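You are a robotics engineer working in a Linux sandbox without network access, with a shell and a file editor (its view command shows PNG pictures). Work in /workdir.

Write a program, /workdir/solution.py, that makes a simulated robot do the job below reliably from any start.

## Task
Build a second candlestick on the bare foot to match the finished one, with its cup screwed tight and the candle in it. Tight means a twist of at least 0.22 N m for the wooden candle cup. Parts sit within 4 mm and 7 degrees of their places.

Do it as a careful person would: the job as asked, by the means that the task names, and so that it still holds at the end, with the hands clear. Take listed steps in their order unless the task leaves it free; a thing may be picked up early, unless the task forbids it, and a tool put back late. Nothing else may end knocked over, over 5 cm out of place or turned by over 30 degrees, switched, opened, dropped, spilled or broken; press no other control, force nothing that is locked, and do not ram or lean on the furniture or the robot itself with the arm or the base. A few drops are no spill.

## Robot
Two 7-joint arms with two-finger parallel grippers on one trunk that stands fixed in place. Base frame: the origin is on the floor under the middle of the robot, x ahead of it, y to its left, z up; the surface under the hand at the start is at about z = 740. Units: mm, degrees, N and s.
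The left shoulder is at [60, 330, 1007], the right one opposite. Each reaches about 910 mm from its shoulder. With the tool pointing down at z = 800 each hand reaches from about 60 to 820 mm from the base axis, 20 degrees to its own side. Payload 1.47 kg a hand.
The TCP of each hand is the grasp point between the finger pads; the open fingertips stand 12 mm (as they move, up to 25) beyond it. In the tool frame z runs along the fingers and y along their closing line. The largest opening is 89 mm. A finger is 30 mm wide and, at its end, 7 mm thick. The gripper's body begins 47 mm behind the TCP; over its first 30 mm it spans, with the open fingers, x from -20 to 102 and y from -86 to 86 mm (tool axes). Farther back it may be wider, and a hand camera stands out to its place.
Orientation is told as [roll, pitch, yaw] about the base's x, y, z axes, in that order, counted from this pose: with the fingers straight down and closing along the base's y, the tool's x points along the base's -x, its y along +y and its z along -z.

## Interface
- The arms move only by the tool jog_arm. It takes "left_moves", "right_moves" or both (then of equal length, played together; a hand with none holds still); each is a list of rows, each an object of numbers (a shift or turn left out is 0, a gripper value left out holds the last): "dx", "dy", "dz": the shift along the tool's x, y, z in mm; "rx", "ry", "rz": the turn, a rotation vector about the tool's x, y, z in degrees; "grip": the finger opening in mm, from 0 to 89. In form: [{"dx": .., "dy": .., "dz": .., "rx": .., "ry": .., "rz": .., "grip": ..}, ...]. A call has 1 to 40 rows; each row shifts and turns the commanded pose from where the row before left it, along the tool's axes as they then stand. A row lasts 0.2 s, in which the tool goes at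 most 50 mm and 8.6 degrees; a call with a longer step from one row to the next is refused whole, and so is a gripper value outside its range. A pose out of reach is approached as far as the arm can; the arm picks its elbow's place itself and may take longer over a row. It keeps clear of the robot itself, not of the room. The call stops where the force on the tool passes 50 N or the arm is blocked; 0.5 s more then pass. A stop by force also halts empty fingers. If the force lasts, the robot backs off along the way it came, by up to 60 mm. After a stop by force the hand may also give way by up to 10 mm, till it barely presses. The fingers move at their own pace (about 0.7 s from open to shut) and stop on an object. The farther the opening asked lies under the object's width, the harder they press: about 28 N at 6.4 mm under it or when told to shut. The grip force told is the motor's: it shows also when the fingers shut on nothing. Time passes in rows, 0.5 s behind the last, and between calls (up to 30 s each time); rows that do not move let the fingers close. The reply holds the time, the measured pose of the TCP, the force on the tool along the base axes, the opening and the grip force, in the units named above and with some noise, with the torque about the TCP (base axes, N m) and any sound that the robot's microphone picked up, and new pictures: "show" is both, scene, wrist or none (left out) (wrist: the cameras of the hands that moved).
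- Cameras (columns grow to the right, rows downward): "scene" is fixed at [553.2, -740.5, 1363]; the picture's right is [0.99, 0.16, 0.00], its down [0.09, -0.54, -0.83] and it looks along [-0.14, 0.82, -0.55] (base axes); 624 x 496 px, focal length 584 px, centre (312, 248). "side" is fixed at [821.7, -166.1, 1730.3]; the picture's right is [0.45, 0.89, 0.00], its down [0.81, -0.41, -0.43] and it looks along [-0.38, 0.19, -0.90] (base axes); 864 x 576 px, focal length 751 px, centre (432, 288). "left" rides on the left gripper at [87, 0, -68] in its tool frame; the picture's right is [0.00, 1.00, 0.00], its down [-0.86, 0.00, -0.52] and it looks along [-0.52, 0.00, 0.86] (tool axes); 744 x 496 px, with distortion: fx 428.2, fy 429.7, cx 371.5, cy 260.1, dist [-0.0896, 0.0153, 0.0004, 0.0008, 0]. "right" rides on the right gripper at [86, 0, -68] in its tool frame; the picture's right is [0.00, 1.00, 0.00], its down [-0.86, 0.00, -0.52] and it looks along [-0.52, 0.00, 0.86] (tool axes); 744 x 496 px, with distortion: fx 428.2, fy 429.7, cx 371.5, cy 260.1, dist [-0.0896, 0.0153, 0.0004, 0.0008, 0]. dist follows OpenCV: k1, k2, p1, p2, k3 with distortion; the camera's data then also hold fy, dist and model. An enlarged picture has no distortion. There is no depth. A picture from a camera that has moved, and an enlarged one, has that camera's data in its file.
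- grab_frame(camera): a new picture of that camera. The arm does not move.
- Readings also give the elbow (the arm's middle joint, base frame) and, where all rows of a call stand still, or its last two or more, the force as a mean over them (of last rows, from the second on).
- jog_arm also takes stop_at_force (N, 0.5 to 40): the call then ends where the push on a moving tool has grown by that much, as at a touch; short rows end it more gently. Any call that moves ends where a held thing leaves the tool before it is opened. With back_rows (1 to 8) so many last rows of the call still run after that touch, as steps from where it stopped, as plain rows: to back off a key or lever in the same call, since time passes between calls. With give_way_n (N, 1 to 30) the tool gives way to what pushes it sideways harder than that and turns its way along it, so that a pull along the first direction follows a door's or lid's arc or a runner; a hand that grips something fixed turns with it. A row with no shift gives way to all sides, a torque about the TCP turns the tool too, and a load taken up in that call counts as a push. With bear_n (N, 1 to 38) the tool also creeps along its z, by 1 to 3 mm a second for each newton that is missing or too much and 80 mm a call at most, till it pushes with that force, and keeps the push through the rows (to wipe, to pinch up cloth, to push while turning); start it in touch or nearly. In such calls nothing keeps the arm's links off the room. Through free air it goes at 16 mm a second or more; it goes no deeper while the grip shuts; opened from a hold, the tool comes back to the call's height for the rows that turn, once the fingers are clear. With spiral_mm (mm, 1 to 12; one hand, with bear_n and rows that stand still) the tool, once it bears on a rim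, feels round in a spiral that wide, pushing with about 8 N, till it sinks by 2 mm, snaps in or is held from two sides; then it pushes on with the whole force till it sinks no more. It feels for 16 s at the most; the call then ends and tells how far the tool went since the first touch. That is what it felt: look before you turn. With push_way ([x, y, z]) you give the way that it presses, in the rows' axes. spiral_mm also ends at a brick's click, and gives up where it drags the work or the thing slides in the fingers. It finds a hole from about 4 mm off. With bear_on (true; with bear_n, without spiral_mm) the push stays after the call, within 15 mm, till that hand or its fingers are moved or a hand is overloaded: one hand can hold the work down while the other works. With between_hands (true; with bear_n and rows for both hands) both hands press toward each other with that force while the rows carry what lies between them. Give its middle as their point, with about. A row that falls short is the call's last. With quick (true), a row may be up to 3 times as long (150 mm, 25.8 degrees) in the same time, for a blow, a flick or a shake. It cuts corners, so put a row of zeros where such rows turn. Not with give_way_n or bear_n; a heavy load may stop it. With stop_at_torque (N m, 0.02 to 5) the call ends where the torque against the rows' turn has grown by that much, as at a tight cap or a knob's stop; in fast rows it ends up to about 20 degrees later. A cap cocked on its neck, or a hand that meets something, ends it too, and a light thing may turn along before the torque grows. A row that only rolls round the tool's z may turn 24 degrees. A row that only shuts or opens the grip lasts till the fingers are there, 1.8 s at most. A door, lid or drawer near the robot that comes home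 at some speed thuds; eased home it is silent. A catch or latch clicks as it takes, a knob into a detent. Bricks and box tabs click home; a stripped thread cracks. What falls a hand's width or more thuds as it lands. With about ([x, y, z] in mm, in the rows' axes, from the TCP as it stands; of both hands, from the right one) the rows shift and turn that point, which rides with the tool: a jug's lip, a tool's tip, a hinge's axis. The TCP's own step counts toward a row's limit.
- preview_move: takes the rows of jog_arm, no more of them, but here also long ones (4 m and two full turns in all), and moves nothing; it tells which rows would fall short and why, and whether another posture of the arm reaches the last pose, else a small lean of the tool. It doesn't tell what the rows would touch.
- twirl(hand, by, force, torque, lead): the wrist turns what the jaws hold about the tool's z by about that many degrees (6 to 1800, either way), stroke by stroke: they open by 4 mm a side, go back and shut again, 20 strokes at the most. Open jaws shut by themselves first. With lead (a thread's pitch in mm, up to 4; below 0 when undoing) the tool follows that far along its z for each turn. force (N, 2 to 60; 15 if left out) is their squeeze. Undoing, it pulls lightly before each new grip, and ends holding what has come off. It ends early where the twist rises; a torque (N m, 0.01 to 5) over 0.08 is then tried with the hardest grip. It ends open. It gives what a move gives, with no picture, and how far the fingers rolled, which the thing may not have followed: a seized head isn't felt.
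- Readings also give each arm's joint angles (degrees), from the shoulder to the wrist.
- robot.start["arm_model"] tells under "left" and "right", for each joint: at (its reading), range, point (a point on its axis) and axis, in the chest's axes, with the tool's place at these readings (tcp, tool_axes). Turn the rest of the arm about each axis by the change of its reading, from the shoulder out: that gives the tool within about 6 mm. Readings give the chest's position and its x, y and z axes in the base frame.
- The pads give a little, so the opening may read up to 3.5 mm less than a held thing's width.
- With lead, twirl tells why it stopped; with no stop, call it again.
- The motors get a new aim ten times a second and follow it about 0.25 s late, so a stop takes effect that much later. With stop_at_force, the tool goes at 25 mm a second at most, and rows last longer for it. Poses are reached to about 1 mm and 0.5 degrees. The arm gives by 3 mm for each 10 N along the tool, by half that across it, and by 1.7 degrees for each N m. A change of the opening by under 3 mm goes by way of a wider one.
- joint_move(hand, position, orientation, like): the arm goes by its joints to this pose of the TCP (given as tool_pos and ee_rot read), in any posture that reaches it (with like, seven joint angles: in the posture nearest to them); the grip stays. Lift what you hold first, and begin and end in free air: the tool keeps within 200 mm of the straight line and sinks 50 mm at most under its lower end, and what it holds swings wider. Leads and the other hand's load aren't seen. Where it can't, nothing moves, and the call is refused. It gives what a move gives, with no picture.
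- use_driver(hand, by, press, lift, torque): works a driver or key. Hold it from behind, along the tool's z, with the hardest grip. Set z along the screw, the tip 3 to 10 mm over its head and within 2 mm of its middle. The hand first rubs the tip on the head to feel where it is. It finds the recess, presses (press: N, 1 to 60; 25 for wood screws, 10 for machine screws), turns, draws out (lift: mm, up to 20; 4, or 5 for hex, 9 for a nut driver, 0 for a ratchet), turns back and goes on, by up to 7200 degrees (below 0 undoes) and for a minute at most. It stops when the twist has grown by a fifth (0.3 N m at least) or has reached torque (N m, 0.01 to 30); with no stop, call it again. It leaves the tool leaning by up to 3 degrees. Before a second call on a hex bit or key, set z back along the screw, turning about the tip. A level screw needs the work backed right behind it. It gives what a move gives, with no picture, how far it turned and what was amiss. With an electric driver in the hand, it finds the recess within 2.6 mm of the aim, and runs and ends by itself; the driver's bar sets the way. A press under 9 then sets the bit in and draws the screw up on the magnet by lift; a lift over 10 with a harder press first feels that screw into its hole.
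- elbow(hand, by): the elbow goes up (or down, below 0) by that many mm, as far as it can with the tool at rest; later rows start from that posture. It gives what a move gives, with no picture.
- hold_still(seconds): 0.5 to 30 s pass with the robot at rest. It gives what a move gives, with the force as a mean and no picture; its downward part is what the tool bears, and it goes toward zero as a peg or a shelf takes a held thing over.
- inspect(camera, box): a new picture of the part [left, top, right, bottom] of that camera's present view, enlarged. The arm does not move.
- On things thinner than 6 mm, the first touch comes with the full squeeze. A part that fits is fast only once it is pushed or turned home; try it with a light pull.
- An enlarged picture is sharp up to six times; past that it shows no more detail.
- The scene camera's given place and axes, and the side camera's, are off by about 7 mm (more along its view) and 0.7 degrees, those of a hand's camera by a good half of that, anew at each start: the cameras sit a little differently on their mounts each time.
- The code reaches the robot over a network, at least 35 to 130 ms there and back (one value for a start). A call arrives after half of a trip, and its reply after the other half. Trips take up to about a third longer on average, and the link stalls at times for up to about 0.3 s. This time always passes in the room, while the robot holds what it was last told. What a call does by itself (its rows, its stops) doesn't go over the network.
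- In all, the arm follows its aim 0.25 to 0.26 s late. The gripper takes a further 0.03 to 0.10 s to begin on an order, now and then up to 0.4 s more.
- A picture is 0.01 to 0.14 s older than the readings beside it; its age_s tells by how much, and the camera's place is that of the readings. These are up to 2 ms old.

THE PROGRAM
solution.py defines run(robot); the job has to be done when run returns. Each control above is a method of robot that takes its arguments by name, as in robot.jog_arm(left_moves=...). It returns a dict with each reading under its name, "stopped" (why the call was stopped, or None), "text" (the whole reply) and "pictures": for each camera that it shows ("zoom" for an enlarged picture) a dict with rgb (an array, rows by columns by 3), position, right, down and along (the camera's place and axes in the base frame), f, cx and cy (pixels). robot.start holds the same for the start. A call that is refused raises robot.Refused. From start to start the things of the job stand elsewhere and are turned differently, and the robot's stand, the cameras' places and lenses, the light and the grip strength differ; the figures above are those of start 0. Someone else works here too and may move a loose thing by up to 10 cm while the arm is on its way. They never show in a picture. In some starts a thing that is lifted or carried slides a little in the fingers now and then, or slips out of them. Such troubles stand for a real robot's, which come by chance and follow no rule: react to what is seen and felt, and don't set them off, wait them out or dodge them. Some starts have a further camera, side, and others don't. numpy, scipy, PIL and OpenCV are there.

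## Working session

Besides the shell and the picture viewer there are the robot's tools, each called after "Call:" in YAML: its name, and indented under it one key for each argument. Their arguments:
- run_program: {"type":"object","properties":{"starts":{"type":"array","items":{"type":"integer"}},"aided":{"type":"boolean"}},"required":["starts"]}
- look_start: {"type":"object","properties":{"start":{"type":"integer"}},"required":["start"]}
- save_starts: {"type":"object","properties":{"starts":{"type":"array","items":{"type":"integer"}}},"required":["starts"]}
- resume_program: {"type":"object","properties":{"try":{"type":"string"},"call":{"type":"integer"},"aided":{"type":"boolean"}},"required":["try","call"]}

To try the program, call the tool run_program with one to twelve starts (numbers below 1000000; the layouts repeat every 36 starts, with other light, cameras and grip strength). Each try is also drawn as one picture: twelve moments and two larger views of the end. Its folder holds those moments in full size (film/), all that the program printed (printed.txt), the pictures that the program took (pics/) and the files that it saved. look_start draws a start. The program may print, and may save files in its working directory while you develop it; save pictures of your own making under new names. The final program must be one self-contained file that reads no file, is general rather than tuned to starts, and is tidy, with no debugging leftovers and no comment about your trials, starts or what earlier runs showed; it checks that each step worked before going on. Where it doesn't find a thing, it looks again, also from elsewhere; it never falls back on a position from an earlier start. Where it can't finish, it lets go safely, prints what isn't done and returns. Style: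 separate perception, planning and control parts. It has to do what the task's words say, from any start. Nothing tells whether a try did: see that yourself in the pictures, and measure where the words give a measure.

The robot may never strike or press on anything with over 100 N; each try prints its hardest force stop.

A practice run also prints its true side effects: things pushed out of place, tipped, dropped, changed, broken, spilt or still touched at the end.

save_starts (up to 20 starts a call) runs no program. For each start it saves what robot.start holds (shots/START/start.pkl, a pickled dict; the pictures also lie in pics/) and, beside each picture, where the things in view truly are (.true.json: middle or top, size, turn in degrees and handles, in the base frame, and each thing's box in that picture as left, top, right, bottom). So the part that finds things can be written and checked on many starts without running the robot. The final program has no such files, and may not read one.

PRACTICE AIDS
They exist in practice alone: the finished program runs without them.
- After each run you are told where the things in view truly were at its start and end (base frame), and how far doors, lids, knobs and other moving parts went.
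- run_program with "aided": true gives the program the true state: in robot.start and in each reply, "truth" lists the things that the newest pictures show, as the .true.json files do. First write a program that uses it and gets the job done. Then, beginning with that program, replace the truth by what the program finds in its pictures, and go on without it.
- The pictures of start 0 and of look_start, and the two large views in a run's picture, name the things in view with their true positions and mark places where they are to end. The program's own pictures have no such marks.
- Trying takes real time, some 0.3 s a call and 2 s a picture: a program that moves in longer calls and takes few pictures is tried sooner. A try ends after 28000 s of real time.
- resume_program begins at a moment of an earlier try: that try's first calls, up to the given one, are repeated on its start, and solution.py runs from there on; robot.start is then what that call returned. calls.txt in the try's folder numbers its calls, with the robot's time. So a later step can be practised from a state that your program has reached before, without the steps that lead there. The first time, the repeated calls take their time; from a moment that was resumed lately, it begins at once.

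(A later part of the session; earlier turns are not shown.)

```bash
cd /workdir && wc -l src/*.py && cat mk.sh && cat src/a_head.py src/b_parts.py
```

```text
   49 src/a_head.py
  107 src/b_parts.py
  284 src/c_vision.py
  338 src/d_scene.py
  489 src/e_plan.py
  142 src/f_hand.py
  321 src/g_job.py
 1730 total
#!/bin/bash
# mk.sh final | dev [extra.py]
cd /workdir; S="src/a_head.py src/b_parts.py src/c_vision.py src/d_scene.py src/e_plan.py src/f_hand.py src/g_job.py"
if [ "$1" = final ]; then cat $S > solution.py; else cat $S devtail.py $2 > solution.py; fi
python -m py_compile solution.py && (python -m pyflakes solution.py 2>/dev/null | grep -v "redefinition\|imported but" ; wc -l solution.py)
"""Build a second candlestick on the bare foot, to match the finished one.

Perception fits the outlines of turned parts to pictures, planning chooses grasps and
collision-free postures, and control moves the hands and checks every step.
Lengths are in mm and forces in N; positions are in the base frame unless noted.
"""
import contextlib
import functools
import itertools
import math
from dataclasses import dataclass, field

import cv2
import numpy as np
from scipy import linalg, ndimage
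from scipy.spatial.transform import Rotation

UP = np.array([0.0, 0.0, 1.0])
TOOL_DOWN = np.diag([-1.0, 1.0, -1.0])
TABLE_Z = 740.0
CAMERA_ON_HAND = np.array([86.5, 0.0, -68.0])
HANDS = ("left", "right")


class Setback(Exception):
    """A step did not go as planned; it is worth looking again and retrying."""


class GiveUp(Exception):
    """The job cannot be finished."""


def unit(vector):
    return vector / np.maximum(np.linalg.norm(vector, axis=-1, keepdims=True), 1e-12)


def turn(rotation_vector):
    return Rotation.from_rotvec(rotation_vector).as_matrix()


def angle_between(a, b):
    return math.degrees(math.acos(np.clip(unit(a) @ unit(b), -1.0, 1.0)))


def tool_rotation(heading, lean):
    """Tool axes for fingers that lean towards a heading, with the camera below them."""
    return Rotation.from_euler("ZY", [heading, -lean], degrees=True).as_matrix() @ TOOL_DOWN


# --------------------------------------------------------------------------------------
# The things of the job
# --------------------------------------------------------------------------------------

class Shape:
    """A turned part, given by its profile: (radius, height) from the bottom round to the top.

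    The pads close on its width with their lowest corner at pad_height; roughness is how far
    its outline strays from the profile; tilts are those at which it can lie when it has fallen.
    """

    CELL = 0.5

    def __init__(self, name, looks, profile, width=0.0, pad_height=0.0, roughness=0.15, tilts=()):
        self.name, self.looks, self.width, self.pad_height = name, looks, width, pad_height
        self.roughness, self.tilts = roughness, tilts
        self.profile = np.array(profile, float)
        self.radius, self.height = self.profile.max(0)
        wide = self.profile[self.profile[:, 0] >= self.radius - 1.0, 1]
        self.band = wide.min(), wide.max()
        sides = np.roll(self.profile, -1, 0) - self.profile
        self.normals = unit(sides[:, ::-1] * [1.0, -1.0])
        section = np.zeros((int(self.height / self.CELL) + 2, int(self.radius / self.CELL) + 2), np.uint8)
        cv2.fillPoly(section, [np.round(self.profile / self.CELL).astype(np.int32)], 1)
        self.section = ndimage.binary_erosion(np.hstack([section[:, :1], section]))[:, 1:]

    def fallen_ways(self):
        """(tilt, heading) of the ways in which it may lie."""
        return [(tilt, heading) for tilt in self.tilts
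                for heading in range(0, 1 if tilt == 180 else 360 if 180 in self.tilts else 180, 15)]

    def contains(self, points):
        """Which points, given in the part's own frame, lie inside its material."""
        rows = np.round(points[..., 2] / self.CELL).astype(int)
        columns = np.round(np.hypot(points[..., 0], points[..., 1]) / self.CELL).astype(int)
        return self.section[np.clip(rows, 0, len(self.section) - 1),
                            np.minimum(columns, self.section.shape[1] - 1)]


def arc(middle, radii, first, last, count):
    angles = np.radians(np.linspace(first, last, count))
    return [tuple(point) for point in middle + radii * np.c_[np.cos(angles), np.sin(angles)]]


def twist_profile(length):
    return [(BORE, 0), (20.3, 0), (20.3, 3), (19.8, 3.5), (19.8, length - 3.5), (20.3, length - 3), (20.3, length),
            (BORE, length)]


@dataclass(frozen=True)
class Looks:
    """How much lighter, redder and bluer than the table a thing is, and how clear its edges."""
    lighter: tuple = (-9.0, 9.0)
    redder: tuple = (-9.0, 9.0)
    bluer: tuple = (-9.0, 9.0)
    least_merit: float = 0.55


WOOD = Looks(lighter=(-9.0, -0.35), redder=(0.03, 0.2))
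GREEN = Looks(redder=(-9.0, -0.15))
PINK = Looks(redder=(0.22, 9.0))
PALE = Looks(lighter=(-0.35, 9.0), redder=(-0.1, 0.2), least_merit=0.45)
WREATHED = Looks(lighter=(-9.0, -0.6), bluer=(-9.0, 0.0), least_merit=0.3)
METAL = Looks(bluer=(0.03, 9.0), least_merit=0.2)

DISC_TOP, BOSS_TOP, BOSS_RADIUS, ROD_TOP, ROD_RADIUS = 14.0, 30.0, 29.0, 199.5, 4.0
RING_MIDDLE, CUP_FLOOR, BORE = 40.0, 19.0, 4.6
DISC_PROFILE = [(0, 0), (58, 0), (60, 3), (60, 10), (57, DISC_TOP)]

FOOT = Shape("foot", WOOD, DISC_PROFILE + [
    (BOSS_RADIUS, DISC_TOP), (BOSS_RADIUS, 28), (27, BOSS_TOP), (ROD_RADIUS, BOSS_TOP),
    (ROD_RADIUS, 198), (2.7, ROD_TOP), (0, ROD_TOP)], 2 * ROD_RADIUS, 40.0)
RING = Shape("ring", GREEN, arc((40.5, 8.5), (8.5, 8.5), -90, 240, 12), 17.0, 2.5, roughness=1.2)
BELL = Shape("bell", WOOD, [(BORE, 0), (27, 0), (27, 9.5), (25, 11.3), (21, 13.3), (18.7, 16.5), (17.7, 20),
                              (BORE, 20)], 52.0, 1.0, tilts=(90, 180))
LONG_TWIST = Shape("long twist", WOOD, twist_profile(62), 40.0, 20.0, roughness=0.4, tilts=(90,))
BEAD = Shape("bead", PALE, [(BORE, 0), *arc((0, 13), (25.7, 16.6), -51.5, 51.5, 11), (BORE, 26)], 50.0, 2.5,
             tilts=(90,))
SHORT_TWIST = Shape("short twist", WOOD, twist_profile(38), 40.0, 4.0, roughness=0.4, tilts=(90,))
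COLLAR = Shape("collar", PINK, [(BORE, 0), (23, 0), (24.5, 1.5), (24.5, 10.5), (23, 12), (BORE, 12)], 48.0, 1.0, tilts=(90,))
CUP = Shape("cup", WOOD, [(0, 0), (14.5, 0), (14.5, 2), (11.5, 8), (23.5, 12), (27.5, 16), (27.5, 31),
                            (26.5, 32), (23.5, 32), (23.5, CUP_FLOOR), (0, CUP_FLOOR)], 55.0, 10.0,
            tilts=(51, 90, 180))
CANDLE = Shape("candle", PALE, [(0, 0), (22.5, 0), (22.5, 73), (21, 75), (0, 75)], 45.0, 35.0, tilts=(90,))
TIN = Shape("tin", METAL, [(0, 0), (54, 0), (54, 118), (0, 118)], roughness=0.6)

COLUMN = (BELL, LONG_TWIST, BEAD, SHORT_TWIST, COLLAR, CUP)
PARTS = (RING, *COLUMN, CANDLE)
SEATS = dict(zip(COLUMN, itertools.accumulate((part.height for part in COLUMN), initial=BOSS_TOP)))
SEATS.update({RING: DISC_TOP, CANDLE: SEATS[CUP] + CUP_FLOOR})


def candlestick(name, parts):
    """The foot with the given parts of its column on it, as one shape."""
    profile = [tuple(point) for point in FOOT.profile if point[0] > BORE]
    for part in parts:
        if part is not RING:
            profile += [(r, z + SEATS[part]) for r, z in part.profile if r > BORE]
    top = profile[-1][1]
    rod = [(ROD_RADIUS, top), *FOOT.profile[-3:]] if top < ROD_TOP else [(0, top)]
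    hold = (BELL.width, BOSS_TOP + 4.0) if BELL in parts else (FOOT.width, FOOT.pad_height)
    return Shape(name, WREATHED, [(0, 0), *profile, *rod], *hold, roughness=0.25)


FINISHED = candlestick("finished candlestick", PARTS)
```

```bash
cd /workdir && cat src/c_vision.py
```

```text
# --------------------------------------------------------------------------------------
# Perception: outlines in single pictures
# --------------------------------------------------------------------------------------

@dataclass(frozen=True)
class Pose:
    """Where a turned part is: the middle of its underside and the way its axis points."""
    base: np.ndarray
    axis: np.ndarray = field(default_factory=UP.copy)

    @classmethod
    def resting(cls, shape, spot, tilt=0.0, heading=0.0):
        """A part on the table with its middle over a spot and its axis tilted to a heading."""
        tilt, heading = math.radians(tilt), math.radians(heading)
        axis = np.array([math.sin(tilt) * math.cos(heading), math.sin(tilt) * math.sin(heading), math.cos(tilt)])
        lowest = np.min(shape.profile @ [-math.sin(tilt), math.cos(tilt)])
        return cls(np.r_[spot[:2] - axis[:2] * shape.height / 2.0, TABLE_Z - lowest], axis)

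    def frame(self, eye):
        """The part's own axes, with x turned towards the eye."""
        side = unit(np.cross(self.axis, eye - self.base + 1e-6))
        return np.column_stack([np.cross(side, self.axis), side, self.axis])

    def middle(self, shape):
        return self.base + self.axis * shape.height / 2.0


def hidden_by(shape, pose, points, eye):
    """Which points the part hides from the eye."""
    frame = pose.frame(eye)
    local, rays = (points - pose.base) @ frame, unit(eye - points) @ frame
    flat = np.maximum(np.sum(rays[:, :2] ** 2, 1), 1e-9)
    nearest = -np.sum(local[:, :2] * rays[:, :2], 1) / flat
    spare = shape.radius ** 2 - np.sum((local[:, :2] + nearest[:, None] * rays[:, :2]) ** 2, 1)
    half = np.sqrt(np.maximum(spare, 0.0) / flat)
    ends = (np.array([0.0, shape.height]) - local[:, 2:]) / np.where(rays[:, 2:], rays[:, 2:], 1e-9)
    first = np.maximum.reduce([nearest - half, ends.min(1), np.full(len(points), 0.5)])
    last = np.minimum(nearest + half, ends.max(1))
    distances = first[:, None] + (last - first)[:, None] * np.linspace(0.0, 1.0, 28) ** 2
    inside = shape.contains(local[:, None] + distances[..., None] * rays[:, None])
    return (last > first) & inside.any(1)


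@dataclass
class Outline:
    """Points on the edges that a part shows, with the edges' run and the surface's normal."""
    points: np.ndarray
    tangents: np.ndarray
    normals: np.ndarray
    is_limb: np.ndarray

    @classmethod
    def of(cls, shape, pose, eye, spacing):
        frame = pose.frame(eye)
        distance, _, height = (eye - pose.base) @ frame
        rows, travelled = [], 0.5

        def add(radius, z, angles, run, normal, is_limb):
            radial = np.c_[np.cos(angles), np.sin(angles), 0.0 * angles]
            tangents = np.cross(UP, radial) if run is None else run[0] * radial + run[1] * UP
            rows.append(np.c_[np.reshape(radius, (-1, 1)) * radial + np.reshape(z, (-1, 1)) * UP, tangents,
                              normal[0] * radial + normal[1] * UP, np.broadcast_to(is_limb, len(angles))])

        for index, (radius, z) in enumerate(shape.profile):
            before, after = shape.normals[index - 1], shape.normals[index]
            if radius > 0 and before[0] * after[1] > before[1] * after[0]:
                count = int(2.0 * math.pi * radius / spacing) + 4
                angles = (np.arange(count) + 0.37 * index) * 2.0 * math.pi / count
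                faces = [n[0] * (distance * np.cos(angles) - radius) + n[1] * (height - z) > 0
                         for n in (before, after)]
                limb = faces[0] != faces[1]
                keep = limb | (faces[0] & faces[1] & (before @ after < 0.5))
                add(radius, z, angles[keep], None, before + after, limb[keep])
            run = shape.profile[(index + 1) % len(shape.profile)] - (radius, z)
            if after[0] > 0.05:
                cosine = (radius - after[1] * (height - z) / after[0]) / max(distance, 1e-6)
                length = np.linalg.norm(run) * distance / math.hypot(distance, height - z)
                count, travelled = divmod(travelled + length / spacing, 1.0)
                count = int(count)
                if abs(cosine) < 1.0 and count:
                    shares = np.tile((np.arange(count) + 0.5) / count, 2)
                    add(radius + shares * run[0], z + shares * run[1],
                        np.repeat([math.acos(cosine), -math.acos(cosine)], count), unit(run), after, True)
        rows = np.vstack(rows)
        outline = cls(pose.base + rows[:, :3] @ frame.T, rows[:, 3:6] @ frame.T, rows[:, 6:9] @ frame.T,
                      rows[:, 9] > 0)
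        return outline.where(~hidden_by(shape, pose, outline.points, eye))

    def where(self, keep):
        return Outline(self.points[keep], self.tangents[keep], self.normals[keep], self.is_limb[keep])


class Picture:
    """One camera frame: where points appear in it, and what is seen there."""

    def __init__(self, camera, data, mounts):
        self.camera, self.mounts = camera, mounts
        self.given_position = np.array(data["position"], float)
        self.given_axes = Rotation.from_matrix(
            np.column_stack([data["right"], data["down"], data["along"]])).as_matrix()
        self.focal = np.array([data["f"], data.get("fy", data["f"])], float)
        self.centre = np.array([data["cx"], data["cy"]], float)
        self.distortion = np.array(data.get("dist", np.zeros(5)), float)
        self.colours = np.asarray(data["rgb"], np.float32)
        self.usable = np.zeros(self.colours.shape[:2], np.uint8)
        self.usable[3:-3, 3:-3] = 1

    @property
    def eye(self):
        return self.given_position + self.given_axes @ self.mounts[self.camera][:3]

    @property
    def axes(self):
        return self.given_axes @ turn(self.mounts[self.camera][3:])

    def project(self, points):
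        local = (points - self.eye) @ self.axes
        flat = np.clip(local[..., :2] / np.maximum(local[..., 2:], 1.0), -1.4, 1.4)
        k1, k2, p1, p2, k3 = self.distortion
        x, y = flat[..., 0], flat[..., 1]
        r2 = x * x + y * y
        gain = 1.0 + r2 * (k1 + r2 * (k2 + r2 * k3))
        return self.centre + self.focal * np.stack([x * gain + 2 * p1 * x * y + p2 * (r2 + 2 * x * x),
                                                    y * gain + 2 * p2 * x * y + p1 * (r2 + 2 * y * y)], -1)

    def pixels_per_mm(self, point):
        return self.focal[0] / max((point - self.eye) @ self.axes[:, 2], 20.0)

    def cover(self, points, margin=0):
        """Leaves the convex hull of the points out of all measurements."""
        hull = cv2.convexHull(np.round(self.project(points)).astype(np.int32))
        cv2.fillConvexPoly(self.usable, hull, 0)
        cv2.polylines(self.usable, [hull], True, 0, 2 * margin + 1)

    def ride_on(self, position, rotation, opening):
        """Ties the camera to the pose of its hand, and leaves out the fingers."""
        self.given_position = position + rotation @ CAMERA_ON_HAND
        half, tip = opening / 2.0, fingertip(opening)
        for side in (-1.0, 1.0):
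            pad = [(x, half + y, tip - z) for x in (-15, 15) for y, z in ((0, 0), (7, 0), (0, 38), (9, 38))]
            link = [(x, half + y, tip - z) for x in (-12, 12) for y, z in ((0, 30), (10, 16), (22, 36), (45, 62), (0, 62))]
            for corners in (pad, link):
                self.cover(position + (np.array(corners) * [1.0, side, 1.0]) @ rotation.T,
                           6 if self.mounts[self.camera].any() else 20)

    def shows(self, pixels):
        columns, rows = np.moveaxis(np.round(pixels).astype(int), -1, 0)
        return self.usable[np.clip(rows, 0, self.usable.shape[0] - 1),
                           np.clip(columns, 0, self.usable.shape[1] - 1)] > 0

    def sample(self, image, pixels):
        flat = pixels.reshape(len(pixels), -1, 2).astype(np.float32)
        values = cv2.remap(image, flat, None, cv2.INTER_LINEAR, borderMode=cv2.BORDER_REPLICATE)
        return values.reshape(*pixels.shape[:-1], -1)

    def greenness(self):
        red, green, blue = np.moveaxis(cv2.GaussianBlur(self.colours, (0, 0), 0.7), -1, 0)
        return (green - red) / (red + green + blue + 20.0)

    def edge_map(self):
        """For each pixel and each of eight directions, how clearly an edge runs across it."""
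        smooth = cv2.GaussianBlur(self.colours, (0, 0), 0.8)
        gain = 1.0 / (0.25 * cv2.blur(smooth.mean(2), (7, 7)) + 9.0)
        right, down = (cv2.Sobel(smooth, cv2.CV_32F, *order) for order in ((1, 0), (0, 1)))
        slopes = np.stack([np.linalg.norm(math.cos(angle) * right + math.sin(angle) * down, axis=2)
                           for angle in np.arange(8) * math.pi / 8.0], -1)
        return np.tanh(np.maximum(slopes - 1.3 * np.roll(slopes, 4, 2), 0.0) * gain[..., None]).astype(np.float16)

    def edges(self, shape, pose, others=(), density=40, floor=TABLE_Z):
        """The visible outline, its pixels and the outward directions across it."""
        scale = self.pixels_per_mm(pose.middle(shape))
        outline = Outline.of(shape, pose, self.eye, max(2.0 / scale, 6.3 * min(shape.radius, 35.0) / density))
        keep = outline.points[:, 2] > floor + 2.0
        for other, its_pose in others:
            keep &= ~hidden_by(other, its_pose, outline.points, self.eye)
        outline = outline.where(keep)
        pixels = self.project(outline.points)
        along = unit(self.project(outline.points + 0.1 * outline.tangents) - pixels)
        across = along[:, ::-1] * [1.0, -1.0]
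        outward = np.sum((self.project(outline.points + 0.1 * outline.normals) - pixels) * across, 1)
        across *= np.where(outward < 0, -1.0, 1.0)[:, None]
        keep = self.shows(pixels)
        return outline.where(keep), pixels[keep], across[keep], keep.mean() if len(keep) else 0.0

    def edge_strength(self, shape, pixels, across, offsets, blur):
        """How much of an edge lies at each offset across the outline; 1 is a clear one."""
        along = across[:, ::-1] * [1.0, -1.0]
        step = offsets[1] - offsets[0]
        margin = int(3.0 * blur / step) + 1
        wide = np.arange(-margin, len(offsets) + margin) * step + offsets[0]
        grid = (pixels[:, None, None] + wide[:, None, None] * across[:, None, None]
                + np.linspace(-2.0, 2.0, 5)[:, None] * blur * along[:, None, None])
        values = self.sample(self.greenness if shape.looks is GREEN else self.colours, grid).mean(2)
        slope = ndimage.gaussian_filter1d(values, blur / step, 1, order=1) * (math.hypot(blur, 0.9) / step)
        if shape.looks is GREEN:
            strength = np.maximum(-slope[..., 0], 0.0) / 0.015
        else:
            strength = np.linalg.norm(slope, axis=2) / (0.04 * values.mean((1, 2))[:, None] + 1.5)
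        return strength[:, margin:-margin]


@dataclass
class Fit:
    """A part's pose as one picture shows it."""
    pose: Pose
    support: float
    visible: float
    point: np.ndarray = None
    covariance: np.ndarray = None


def fit_outline(picture, shape, pose, slides, swings=(), others=()):
    """Moves a part until its outline lies on the picture's edges.

    Slides are shifts and swings rotation vectors, each as long as it is likely to be needed.
    """
    slides, swings = np.reshape(slides, (-1, 3)), np.reshape(swings, (-1, 3))
    count, start = len(slides), pose
    scale = picture.pixels_per_mm(pose.middle(shape))
    blur = max(0.7, 0.7 * shape.roughness * scale)
    noise = math.hypot(0.3, shape.roughness * scale)
    total = np.zeros(count + len(swings) + 1)
    for share in (1.0, 0.3, 0.0, 0.0, 0.0):
        outline, pixels, across, visible = picture.edges(shape, pose, others, 110,
                                                         TABLE_Z + pose.base[2] - start.base[2])
        if len(pixels) < 12:
            return Fit(start, 0.0, 0.0)
        pivot = outline.points.mean(0)
        moves = [*slides, *(np.cross(swing, outline.points - pivot) for swing in swings)]
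        jacobian = np.column_stack([np.sum((picture.project(outline.points + 0.05 * move) - pixels) * across, 1)
                                    * 20.0 for move in moves] + [0.5 * noise * outline.is_limb])
        pixels = pixels + (total[-1] * jacobian[:, -1:]) * across
        reach = 5.0 * noise + 2.5 * share * np.linalg.norm(jacobian, axis=1).max()
        offsets = np.arange(-reach, reach + 0.25, max(0.25, blur / 3.0))
        strength = picture.edge_strength(shape, pixels, across, offsets, blur)
        if share:
            step = share * np.r_[best_shift(share * jacobian[:, :-1], offsets, strength), 0.0]
        else:
            found, clear = nearest_edges(offsets, strength, reach)
            step = np.zeros(len(total))
            for _ in range(4):
                trust = 0.3 * clear / (noise + (found - jacobian @ step) ** 2 / (2.0 * noise)) ** 2
                normal, pull = (jacobian.T * trust) @ jacobian, (jacobian.T * trust) @ found
                caution = np.r_[np.full(count, 0.05), np.ones(len(total) - count)]
                step = np.linalg.solve(normal + np.diag(caution), pull - caution * total)
        total += step
        spin = turn(step[count:-1] @ swings)
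        pose = Pose(pivot + step[:count] @ slides + spin @ (pose.base - pivot), spin @ pose.axis)
    support = np.mean(clear * (np.abs(found - jacobian @ step) < 2.5 * noise))
    covariance = slides.T @ np.linalg.inv(normal + np.diag(caution))[:count, :count] @ slides
    return Fit(pose, float(support), visible, pivot + step[:count] @ slides, covariance)


def best_shift(jacobian, offsets, strength):
    """The step, tried on a grid, by which the outline meets the most edges."""
    _, sizes, ways = np.linalg.svd(jacobian, full_matrices=False)
    pitch = offsets[1] - offsets[0]
    wanted = 2.5 * sizes / math.sqrt(len(jacobian)) / pitch
    coarseness = 2.0
    while np.prod(2 * np.round(wanted / coarseness) + 1) > 3000:
        coarseness *= 1.2
    ranges = [np.linspace(-2.5, 2.5, 2 * n + 1) if n else [0.0]
              for n in np.round(wanted / coarseness).astype(int)]
    trials = np.stack(np.meshgrid(*ranges), -1).reshape(-1, len(ranges)) @ ways
    met = ndimage.gaussian_filter1d(np.tanh(strength), 0.5 * coarseness, 1)
    index = np.clip(np.round((trials @ jacobian.T - offsets[0]) / pitch).astype(int), 0, len(offsets) - 1)
    merit = met[np.arange(len(jacobian)), index].mean(1)
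    return trials[np.argmax(merit * (1.0 - 0.01 * np.sum(trials ** 2, 1)))]


def nearest_edges(offsets, strength, reach):
    """For each line across the outline, where its likeliest edge is and how clear."""
    before, peak, after = strength[:, :-2], strength[:, 1:-1], strength[:, 2:]
    merit = np.where((peak > before) & (peak >= after), np.sqrt(np.minimum(peak, 4.0)), 0.0)
    merit *= np.exp(-2.0 * (offsets[1:-1] / reach) ** 2)
    rows, best = np.arange(len(strength)), merit.argmax(1)
    before, peak, after = before[rows, best], peak[rows, best], after[rows, best]
    between = np.clip(0.5 * (after - before) / np.maximum(2.0 * peak - before - after, 1e-6), -0.5, 0.5)
    clear = np.clip((peak - 0.2) / 0.6, 0.0, 1.0) * (merit[rows, best] > 0)
    return offsets[1:-1][best] + between * (offsets[1] - offsets[0]), clear
```

```bash
cd /workdir && cat src/d_scene.py
```

```text
# --------------------------------------------------------------------------------------
# Perception: the table and what is on it
# --------------------------------------------------------------------------------------

class Adjustment:
    """Finds the cameras' mounting errors and the things' places together, by least squares."""

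    def __init__(self, cameras):
        self.columns = {camera: 6 * index + np.arange(6) for index, camera in enumerate(cameras)}
        self.spreads = np.concatenate([np.array([4.0, 4.0, 10.0, 0.008, 0.008, 0.008])
                                       * (0.6 if camera in HANDS else 1.0) for camera in cameras])
        self.guesses = np.zeros(len(self.spreads))
        self.mounts = {camera: np.zeros(6) for camera in cameras}
        self.equations = []
        self.solve()

    def add_place(self, position, spread):
        """Adds the two unknowns of a place on the table, and returns their columns."""
        self.guesses = np.r_[self.guesses, position[:2]]
        self.spreads = np.r_[self.spreads, spread, spread]
        self.values = np.r_[self.values, position[:2]]
        self.covariance = linalg.block_diag(self.covariance, np.eye(2) * spread ** 2)
        return len(self.spreads) - 2 + np.arange(2)

    def tie(self, place, other, spread):
        """Notes that two places are likely the same."""
        self.equations.append((np.r_[place, other], np.hstack([np.eye(2), -np.eye(2)]) / spread, np.zeros(2)))

    def slopes(self, picture, point):
        """How a point moves in the camera's frame with its place and the camera's mount."""
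        local = (point - picture.eye) @ picture.axes
        return local, np.hstack([picture.given_axes.T[:, :2], -np.eye(3), np.cross(np.eye(3), local)])

    def doubt(self, picture, place, point, least):
        """Three shifts, each as long as the point is likely to seem out of place that way."""
        columns = np.r_[place, self.columns[picture.camera]]
        slopes = picture.given_axes @ self.slopes(picture, point)[1]
        sizes, ways = np.linalg.eigh(slopes @ self.covariance[np.ix_(columns, columns)] @ slopes.T)
        return (ways * np.sqrt(sizes + least ** 2)).T

    def add_sighting(self, picture, place, offset, fit):
        """Notes where a picture shows the point that lies at an offset from a place."""
        local, slopes = self.slopes(picture, fit.point)
        distance = np.linalg.norm(local)
        covariance = (picture.axes.T @ fit.covariance @ picture.axes + np.outer(local, local) * 0.008 ** 2
                      + np.eye(3) * (0.15 ** 2 + (0.0004 * distance) ** 2))
        weights = np.linalg.inv(np.linalg.cholesky(covariance)) * fit.support
        known = picture.given_axes.T @ (offset - picture.given_position)
        self.equations.append((np.r_[place, self.columns[picture.camera]], weights @ slopes,
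                               weights @ (local - known)))

    def solve(self):
        """Solves again and again, each time trusting the equations that fit badly less."""
        trust = np.ones(len(self.equations))
        for _ in range(10):
            normal, pull = np.diag(self.spreads ** -2.0), self.guesses / self.spreads ** 2
            for weight, (columns, rows, values) in zip(trust, self.equations):
                normal[np.ix_(columns, columns)] += weight * rows.T @ rows
                pull[columns] += weight * rows.T @ values
            self.covariance = np.linalg.inv(normal)
            self.values = self.covariance @ pull
            trust = [1.0 / (1.0 + np.sum((rows @ self.values[columns] - values) ** 2) / 4.0)
                     for columns, rows, values in self.equations]
        for camera, columns in self.columns.items():
            self.mounts[camera] = self.values[columns]


class Search:
    """Finds things on the table in a set of pictures taken from above."""

    PITCH = 3.0
    CORNER = np.array([120.0, -660.0])
    CELLS = (360, 440)

    def __init__(self, pictures, mishap=False):
        self.pictures, self.mishap = pictures, mishap
        self.grid = self.CORNER + self.PITCH * np.moveaxis(np.indices(self.CELLS), 0, -1)
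        points = np.dstack([self.grid, np.full(self.CELLS, TABLE_Z + 3.0)])
        middle = np.linalg.norm(self.grid - (580.0, 0.0), axis=2) < 260.0
        self.table_tones, layers = [], []
        for picture in pictures:
            pixels = picture.project(points)
            tones, shown = np.log(picture.sample(picture.colours, pixels) + 4.0), picture.shows(pixels)
            known = tones[shown & middle] if (shown & middle).any() else tones.reshape(-1, 3)
            self.table_tones.append(np.median(known[known.sum(1) >= np.median(known.sum(1))], 0))
            layers.append(np.where(shown[..., None], tones - self.table_tones[-1], np.inf))
        counts = np.isfinite(layers).sum(0, keepdims=True)
        mosaic = np.take_along_axis(np.sort(layers, 0), counts // 2, 0)[0]
        mosaic[counts[0] == 0] = -3.0
        bare = (np.ptp(mosaic, axis=2) < 0.17) & (np.abs(mosaic.mean(2)) < 0.5)
        labels, _ = ndimage.label(ndimage.binary_opening(bare, iterations=4))
        top = labels == np.argmax(np.bincount(labels[middle], weights=labels[middle] > 0))
        self.table = cv2.convexHull(self.grid[top].astype(np.float32))[:, 0]
        on_table = np.zeros(self.CELLS, np.uint8)
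        cv2.fillConvexPoly(on_table, np.round((self.table - self.CORNER) / self.PITCH).astype(np.int32)[:, ::-1], 1)
        mosaic[on_table == 0] = np.median(mosaic[top], 0)
        coded = np.clip(200.0 + 100.0 * mosaic, 0, 255).astype(np.uint8)
        difference = coded - cv2.medianBlur(coded, 61).astype(float)
        oddness = np.hypot(difference.mean(2) / 25.0, np.ptp(difference, axis=2) / 7.0)
        self.oddness = np.tanh(oddness) * ndimage.binary_erosion(on_table, iterations=2)

    def spots(self, shape, count, taken):
        """The likeliest spots for a thing of this size, away from those already taken."""
        reach = int(shape.radius / self.PITCH)
        disc = cv2.getStructuringElement(cv2.MORPH_ELLIPSE, (2 * reach + 1,) * 2).astype(float)
        oddness = self.oddness.copy()
        for other, pose in taken:
            oddness[np.linalg.norm(self.grid - pose.middle(other)[:2], axis=2) < other.radius + 10.0] = 0.0
        merit = cv2.filter2D(oddness, -1, disc / disc.sum())
        for _ in range(count):
            cell = np.unravel_index(np.argmax(merit), self.CELLS)
            if merit[cell] > 0.1:
                yield self.grid[cell]
            merit[np.linalg.norm(self.grid - self.grid[cell], axis=2) < max(shape.radius, 35.0)] = 0.0

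    def match(self, shape, pose, play, others=()):
        """Slides a pose over the table to where the edges fit best; gives it with its merit."""
        steps = np.arange(-20.0, 21.0, 1.25)
        shifts = np.stack(np.meshgrid(steps, steps, indexing="ij"), -1)
        merits, weights = 0.0, 0.4
        for picture in self.pictures:
            if not picture.shows(picture.project(pose.base)):
                continue
            outline, pixels, across, visible = picture.edges(shape, pose, others)
            if visible < 0.5:
                continue
            slopes = np.stack([picture.project(outline.points + way) - pixels for way in np.eye(3)[:2]])
            moved = np.round(pixels + np.tensordot(shifts, slopes, 1)).astype(int)
            moved = np.clip(moved, 0, np.array(picture.usable.shape[::-1]) - 1)
            way = np.round(np.arctan2(across[:, 1], across[:, 0]) * 8.0 / math.pi).astype(int) % 8
            merit = picture.edge_map[moved[..., 1], moved[..., 0], way].mean(-1, dtype=np.float32)
            weight = visible * min(1.0, picture.pixels_per_mm(pose.base) / 0.8) ** 2
            merit = ndimage.maximum_filter(merit, 2 * round(play / 1.25) + 1)
            merits, weights = merits + weight * ndimage.gaussian_filter(merit, play / 2.5), weights + weight
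        merits = merits / weights + np.zeros(shifts.shape[:2])
        best = np.unravel_index(np.argmax(merits), merits.shape)
        return Pose(pose.base + np.r_[shifts[best], 0.0], pose.axis), merits[best]

    def tone(self, shape, pose):
        """How much lighter, redder and bluer than the table the thing is, as logarithms."""
        angles = np.arange(12) * math.pi / 6.0
        circle = np.c_[np.cos(angles), np.sin(angles), 0.0 * angles] @ pose.frame(np.zeros(3)).T
        points = pose.base + circle * 0.75 * shape.radius + pose.axis * np.average(shape.band, weights=(1, 3))
        tones = []
        for picture, table_tone in zip(self.pictures, self.table_tones):
            pixels = picture.project(points)
            tones += list((np.log(picture.sample(picture.colours, pixels) + 4.0) - table_tone)[picture.shows(pixels)])
        red, green, blue = np.array(tones or [np.zeros(3)]).T
        return np.median([(red + green + blue) / 3.0, red - green, blue - green], 1)

    def has_colour(self, shape, pose):
        ranges = shape.looks.lighter, shape.looks.redder, shape.looks.bluer
        return all(low <= value <= high for value, (low, high) in zip(self.tone(shape, pose), ranges))

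    def find(self, shapes, known, play):
        """Poses for as many of the shapes as can be found beside the known (shape, pose).

        Large things are looked for first; a part that is not found standing, also lying.
        """
        found = {}
        small = [shape for shape in shapes if shape.radius < 35.0]
        for group in [[shape] for shape in shapes if shape not in small] + [small]:
            present = [*known, *found.items()]
            trials = []
            for spot in self.spots(group[0], len(group) + 4, present) if group else ():
                for shape in group:
                    trials += self.trials(shape, spot, [(0.0, 0.0)], play)
            chosen = self.choose(trials, present)
            doubtful = [shape for shape in group if shape.tilts and chosen.get(shape, (0.0,))[0] < 0.76]
            settled = present + [(shape, pose) for shape, (_, pose) in chosen.items() if shape not in doubtful]
            for spot in self.spots(group[0], len(doubtful) + 3, settled) if doubtful and self.mishap else ():
                for shape in doubtful:
                    trials += self.trials(shape, spot, shape.fallen_ways(), play)
            found.update({shape: pose for shape, (_, pose) in self.choose(trials, present).items()})
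        return found

    def trials(self, shape, spot, ways, play):
        """(merit, shape, pose) for those ways (tilt, heading) to rest near a spot that fit."""
        matches = [self.match(shape, Pose.resting(shape, spot, *way), play) for way in ways]
        return [(merit, shape, pose) for pose, merit in matches
                if merit > shape.looks.least_merit and self.has_colour(shape, pose)]

    @staticmethod
    def choose(trials, present):
        """The best trial for each shape, no two things in one place."""
        chosen, present = {}, list(present)
        for merit, shape, pose in sorted(trials, key=lambda trial: -trial[0]):
            if shape not in chosen and all(np.linalg.norm((pose.middle(shape) - its_pose.middle(other))[:2])
                                           > max(shape.radius, other.radius) + 5.0 for other, its_pose in present):
                chosen[shape] = merit, pose
                present.append((shape, pose))
        return chosen


@dataclass
class Thing:
    """Something that rests on the table; its place is that of its middle."""
    shape: Shape
    place: np.ndarray
    tilt: float = 0.0
    heading: float = 0.0


class Scene:
    """What is known of the table and the things on it, kept up to date from pictures."""

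    def __init__(self, cameras):
        self.adjustment = Adjustment(cameras)
        self.things = {}
        self.built = []
        self.stick, self.stick_is_lost = FOOT, False
        self.table = None

    def pose(self, name):
        thing = self.things[name]
        return Pose.resting(thing.shape, self.adjustment.values[thing.place], thing.tilt, thing.heading)

    def seat(self, part):
        return Pose(self.pose(FOOT.name).base + SEATS[part] * UP)

    def solids(self, without=()):
        """(shape, pose) of all that stands on the table."""
        solids = [(thing.shape, self.pose(name)) for name, thing in self.things.items() if name not in without]
        return solids + [(RING, self.seat(RING))] * (RING in self.built and RING.name not in without)

    def put(self, shape, pose, spread=4.0):
        """Notes a thing at a new place, or at its old one after it may have been nudged."""
        old, middle = self.things.get(shape.name), pose.middle(shape)
        place = self.adjustment.add_place(middle, 4.0)
        if old and np.linalg.norm(self.adjustment.values[old.place] - middle[:2]) < 2.0 * spread:
            self.adjustment.tie(place, old.place, spread)
        tilt = min((0.0, *shape.tilts), key=lambda tilt: abs(tilt - angle_between(pose.axis, UP)))
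        self.things[shape.name] = Thing(shape, place, tilt, math.degrees(math.atan2(pose.axis[1], pose.axis[0])))
        self.adjustment.solve()

    @contextlib.contextmanager
    def supposing(self, name, shift):
        """Lets a thing stand shifted for the time being."""
        known = self.adjustment.values.copy()
        self.adjustment.values[self.things[name].place] += shift[:2]
        yield
        self.adjustment.values = known

    def add_to_stick(self, part):
        self.built.append(part)
        self.things.pop(part.name, None)
        self.stick = self.things[FOOT.name].shape = candlestick(FOOT.name, self.built)

    def sight(self, picture, name, least_visible=0.3):
        """Fits a thing where it is expected, and notes the sighting if it is a good one."""
        thing, pose = self.things[name], self.pose(name)
        slides = self.adjustment.doubt(picture, thing.place, pose.middle(thing.shape), 0.7)
        swings = [0.06 * UP] * (thing.tilt % 180.0 > 0)
        fit = fit_outline(picture, thing.shape, pose, slides, swings, self.solids([name]))
        if fit.support > 0.5 and fit.visible > least_visible:
            offset = fit.point - fit.pose.middle(thing.shape) + pose.middle(thing.shape)[2] * UP
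            self.adjustment.add_sighting(picture, thing.place, offset, fit)
            if swings:
                thing.heading = math.degrees(math.atan2(fit.pose.axis[1], fit.pose.axis[0]))
        return fit

    def survey(self, pictures, wanted, held):
        """Finds the stick and the loose parts anew, also a wanted part that fell onto the stick."""
        if self.table is None:
            return self.first_survey(pictures)
        search = Search(pictures, mishap=True)
        for part in PARTS:
            self.things.pop(part.name, None)
        known = self.solids([FOOT.name, RING.name])
        large = [shape for shape in (self.stick, FINISHED) if shape is self.stick or shape.name not in self.things]
        found = search.find(large, known, 2.5)
        self.stick_is_lost = self.stick not in found
        self.note(found, pictures)
        if wanted not in (None, held) and not self.stick_is_lost:
            seat = self.seat(wanted)
            pose, merit = search.match(wanted, seat, 2.5, self.solids())
            if merit > wanted.looks.least_merit and np.linalg.norm(pose.base - seat.base) < 6.0 \
                    and search.has_colour(wanted, pose):
                self.add_to_stick(wanted)
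        loose = [part for part in PARTS if part not in (held, *self.built)]
        self.note(search.find(loose, self.solids(), 2.5), pictures)

    def first_survey(self, pictures):
        """Finds everything, adjusts the cameras by it, and then does so again more closely."""
        for play in (6.0, 2.5):
            search = Search(pictures)
            self.adjustment.equations.clear()
            self.things.clear()
            self.note(search.find([FOOT, FINISHED, TIN, *PARTS], [], play), pictures)
        self.table = search.table

    def missing(self, held):
        """The names of the things of the job whose places are not known."""
        needed = [shape.name for shape in (FOOT, FINISHED, *PARTS) if shape not in (held, *self.built)]
        return [name for name in needed if name not in self.things or (name == FOOT.name and self.stick_is_lost)]

    def note(self, found, pictures):
        for shape, pose in found.items():
            self.put(shape, pose)
        for picture, shape in itertools.product(pictures, found):
            if shape is not TIN and picture.shows(picture.project(self.pose(shape.name).base)):
                self.sight(picture, shape.name)
        self.adjustment.solve()

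    def posts(self, without=()):
        """Upright posts (x, y, radius, bottom, top) that cover the things and the wall behind them."""
        if FOOT.name not in self.things or FINISHED.name not in self.things:
            return [(650.0, 0.0, 520.0, TABLE_Z, TABLE_Z + FINISHED.height + 8.0)]
        posts = []
        for name, thing in self.things.items():
            shape, middle = thing.shape, self.pose(name).middle(thing.shape)
            if name == FOOT.name and self.stick_is_lost:
                sizes = [(160.0, shape.height)]
            elif name in without:
                sizes = []
            elif name in (FOOT.name, FINISHED.name):
                column = shape.profile[shape.profile[:, 0] > BORE, 1].max()
                sizes = [(shape.radius, BOSS_TOP if shape is not FOOT else DISC_TOP), (BOSS_RADIUS, column),
                         (ROD_RADIUS, shape.height + 4.0 * (column > ROD_TOP))]
            elif thing.tilt % 180.0:
                sizes = [(math.hypot(shape.radius, shape.height / 2.0), 2.0 * shape.radius)]
            else:
                sizes = [(shape.radius, shape.height)]
            posts += [(*middle[:2], radius, TABLE_Z, TABLE_Z + top) for radius, top in sizes]
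        corners = cv2.boxPoints(cv2.minAreaRect(self.table))
        sides = (corners + np.roll(corners, 1, 0)) / 2.0
        outward = unit(sides - corners.mean(0))
        back = np.argmin(np.sum((sides - self.pose(FINISHED.name).base[:2]) * outward, 1))
        return posts + [(*(sides[back] + 5000.0 * outward[back]), 5000.0, 0.0, 3000.0)]

    def room_at(self, spots, without):
        """How far each spot is from the table's edge and from the things on it."""
        room = np.array([cv2.pointPolygonTest(self.table, tuple(spot), True) for spot in spots.tolist()])
        for x, y, radius, _, _ in self.posts(without):
            room = np.minimum(room, np.linalg.norm(spots - (x, y), axis=1) - radius)
        return room
```

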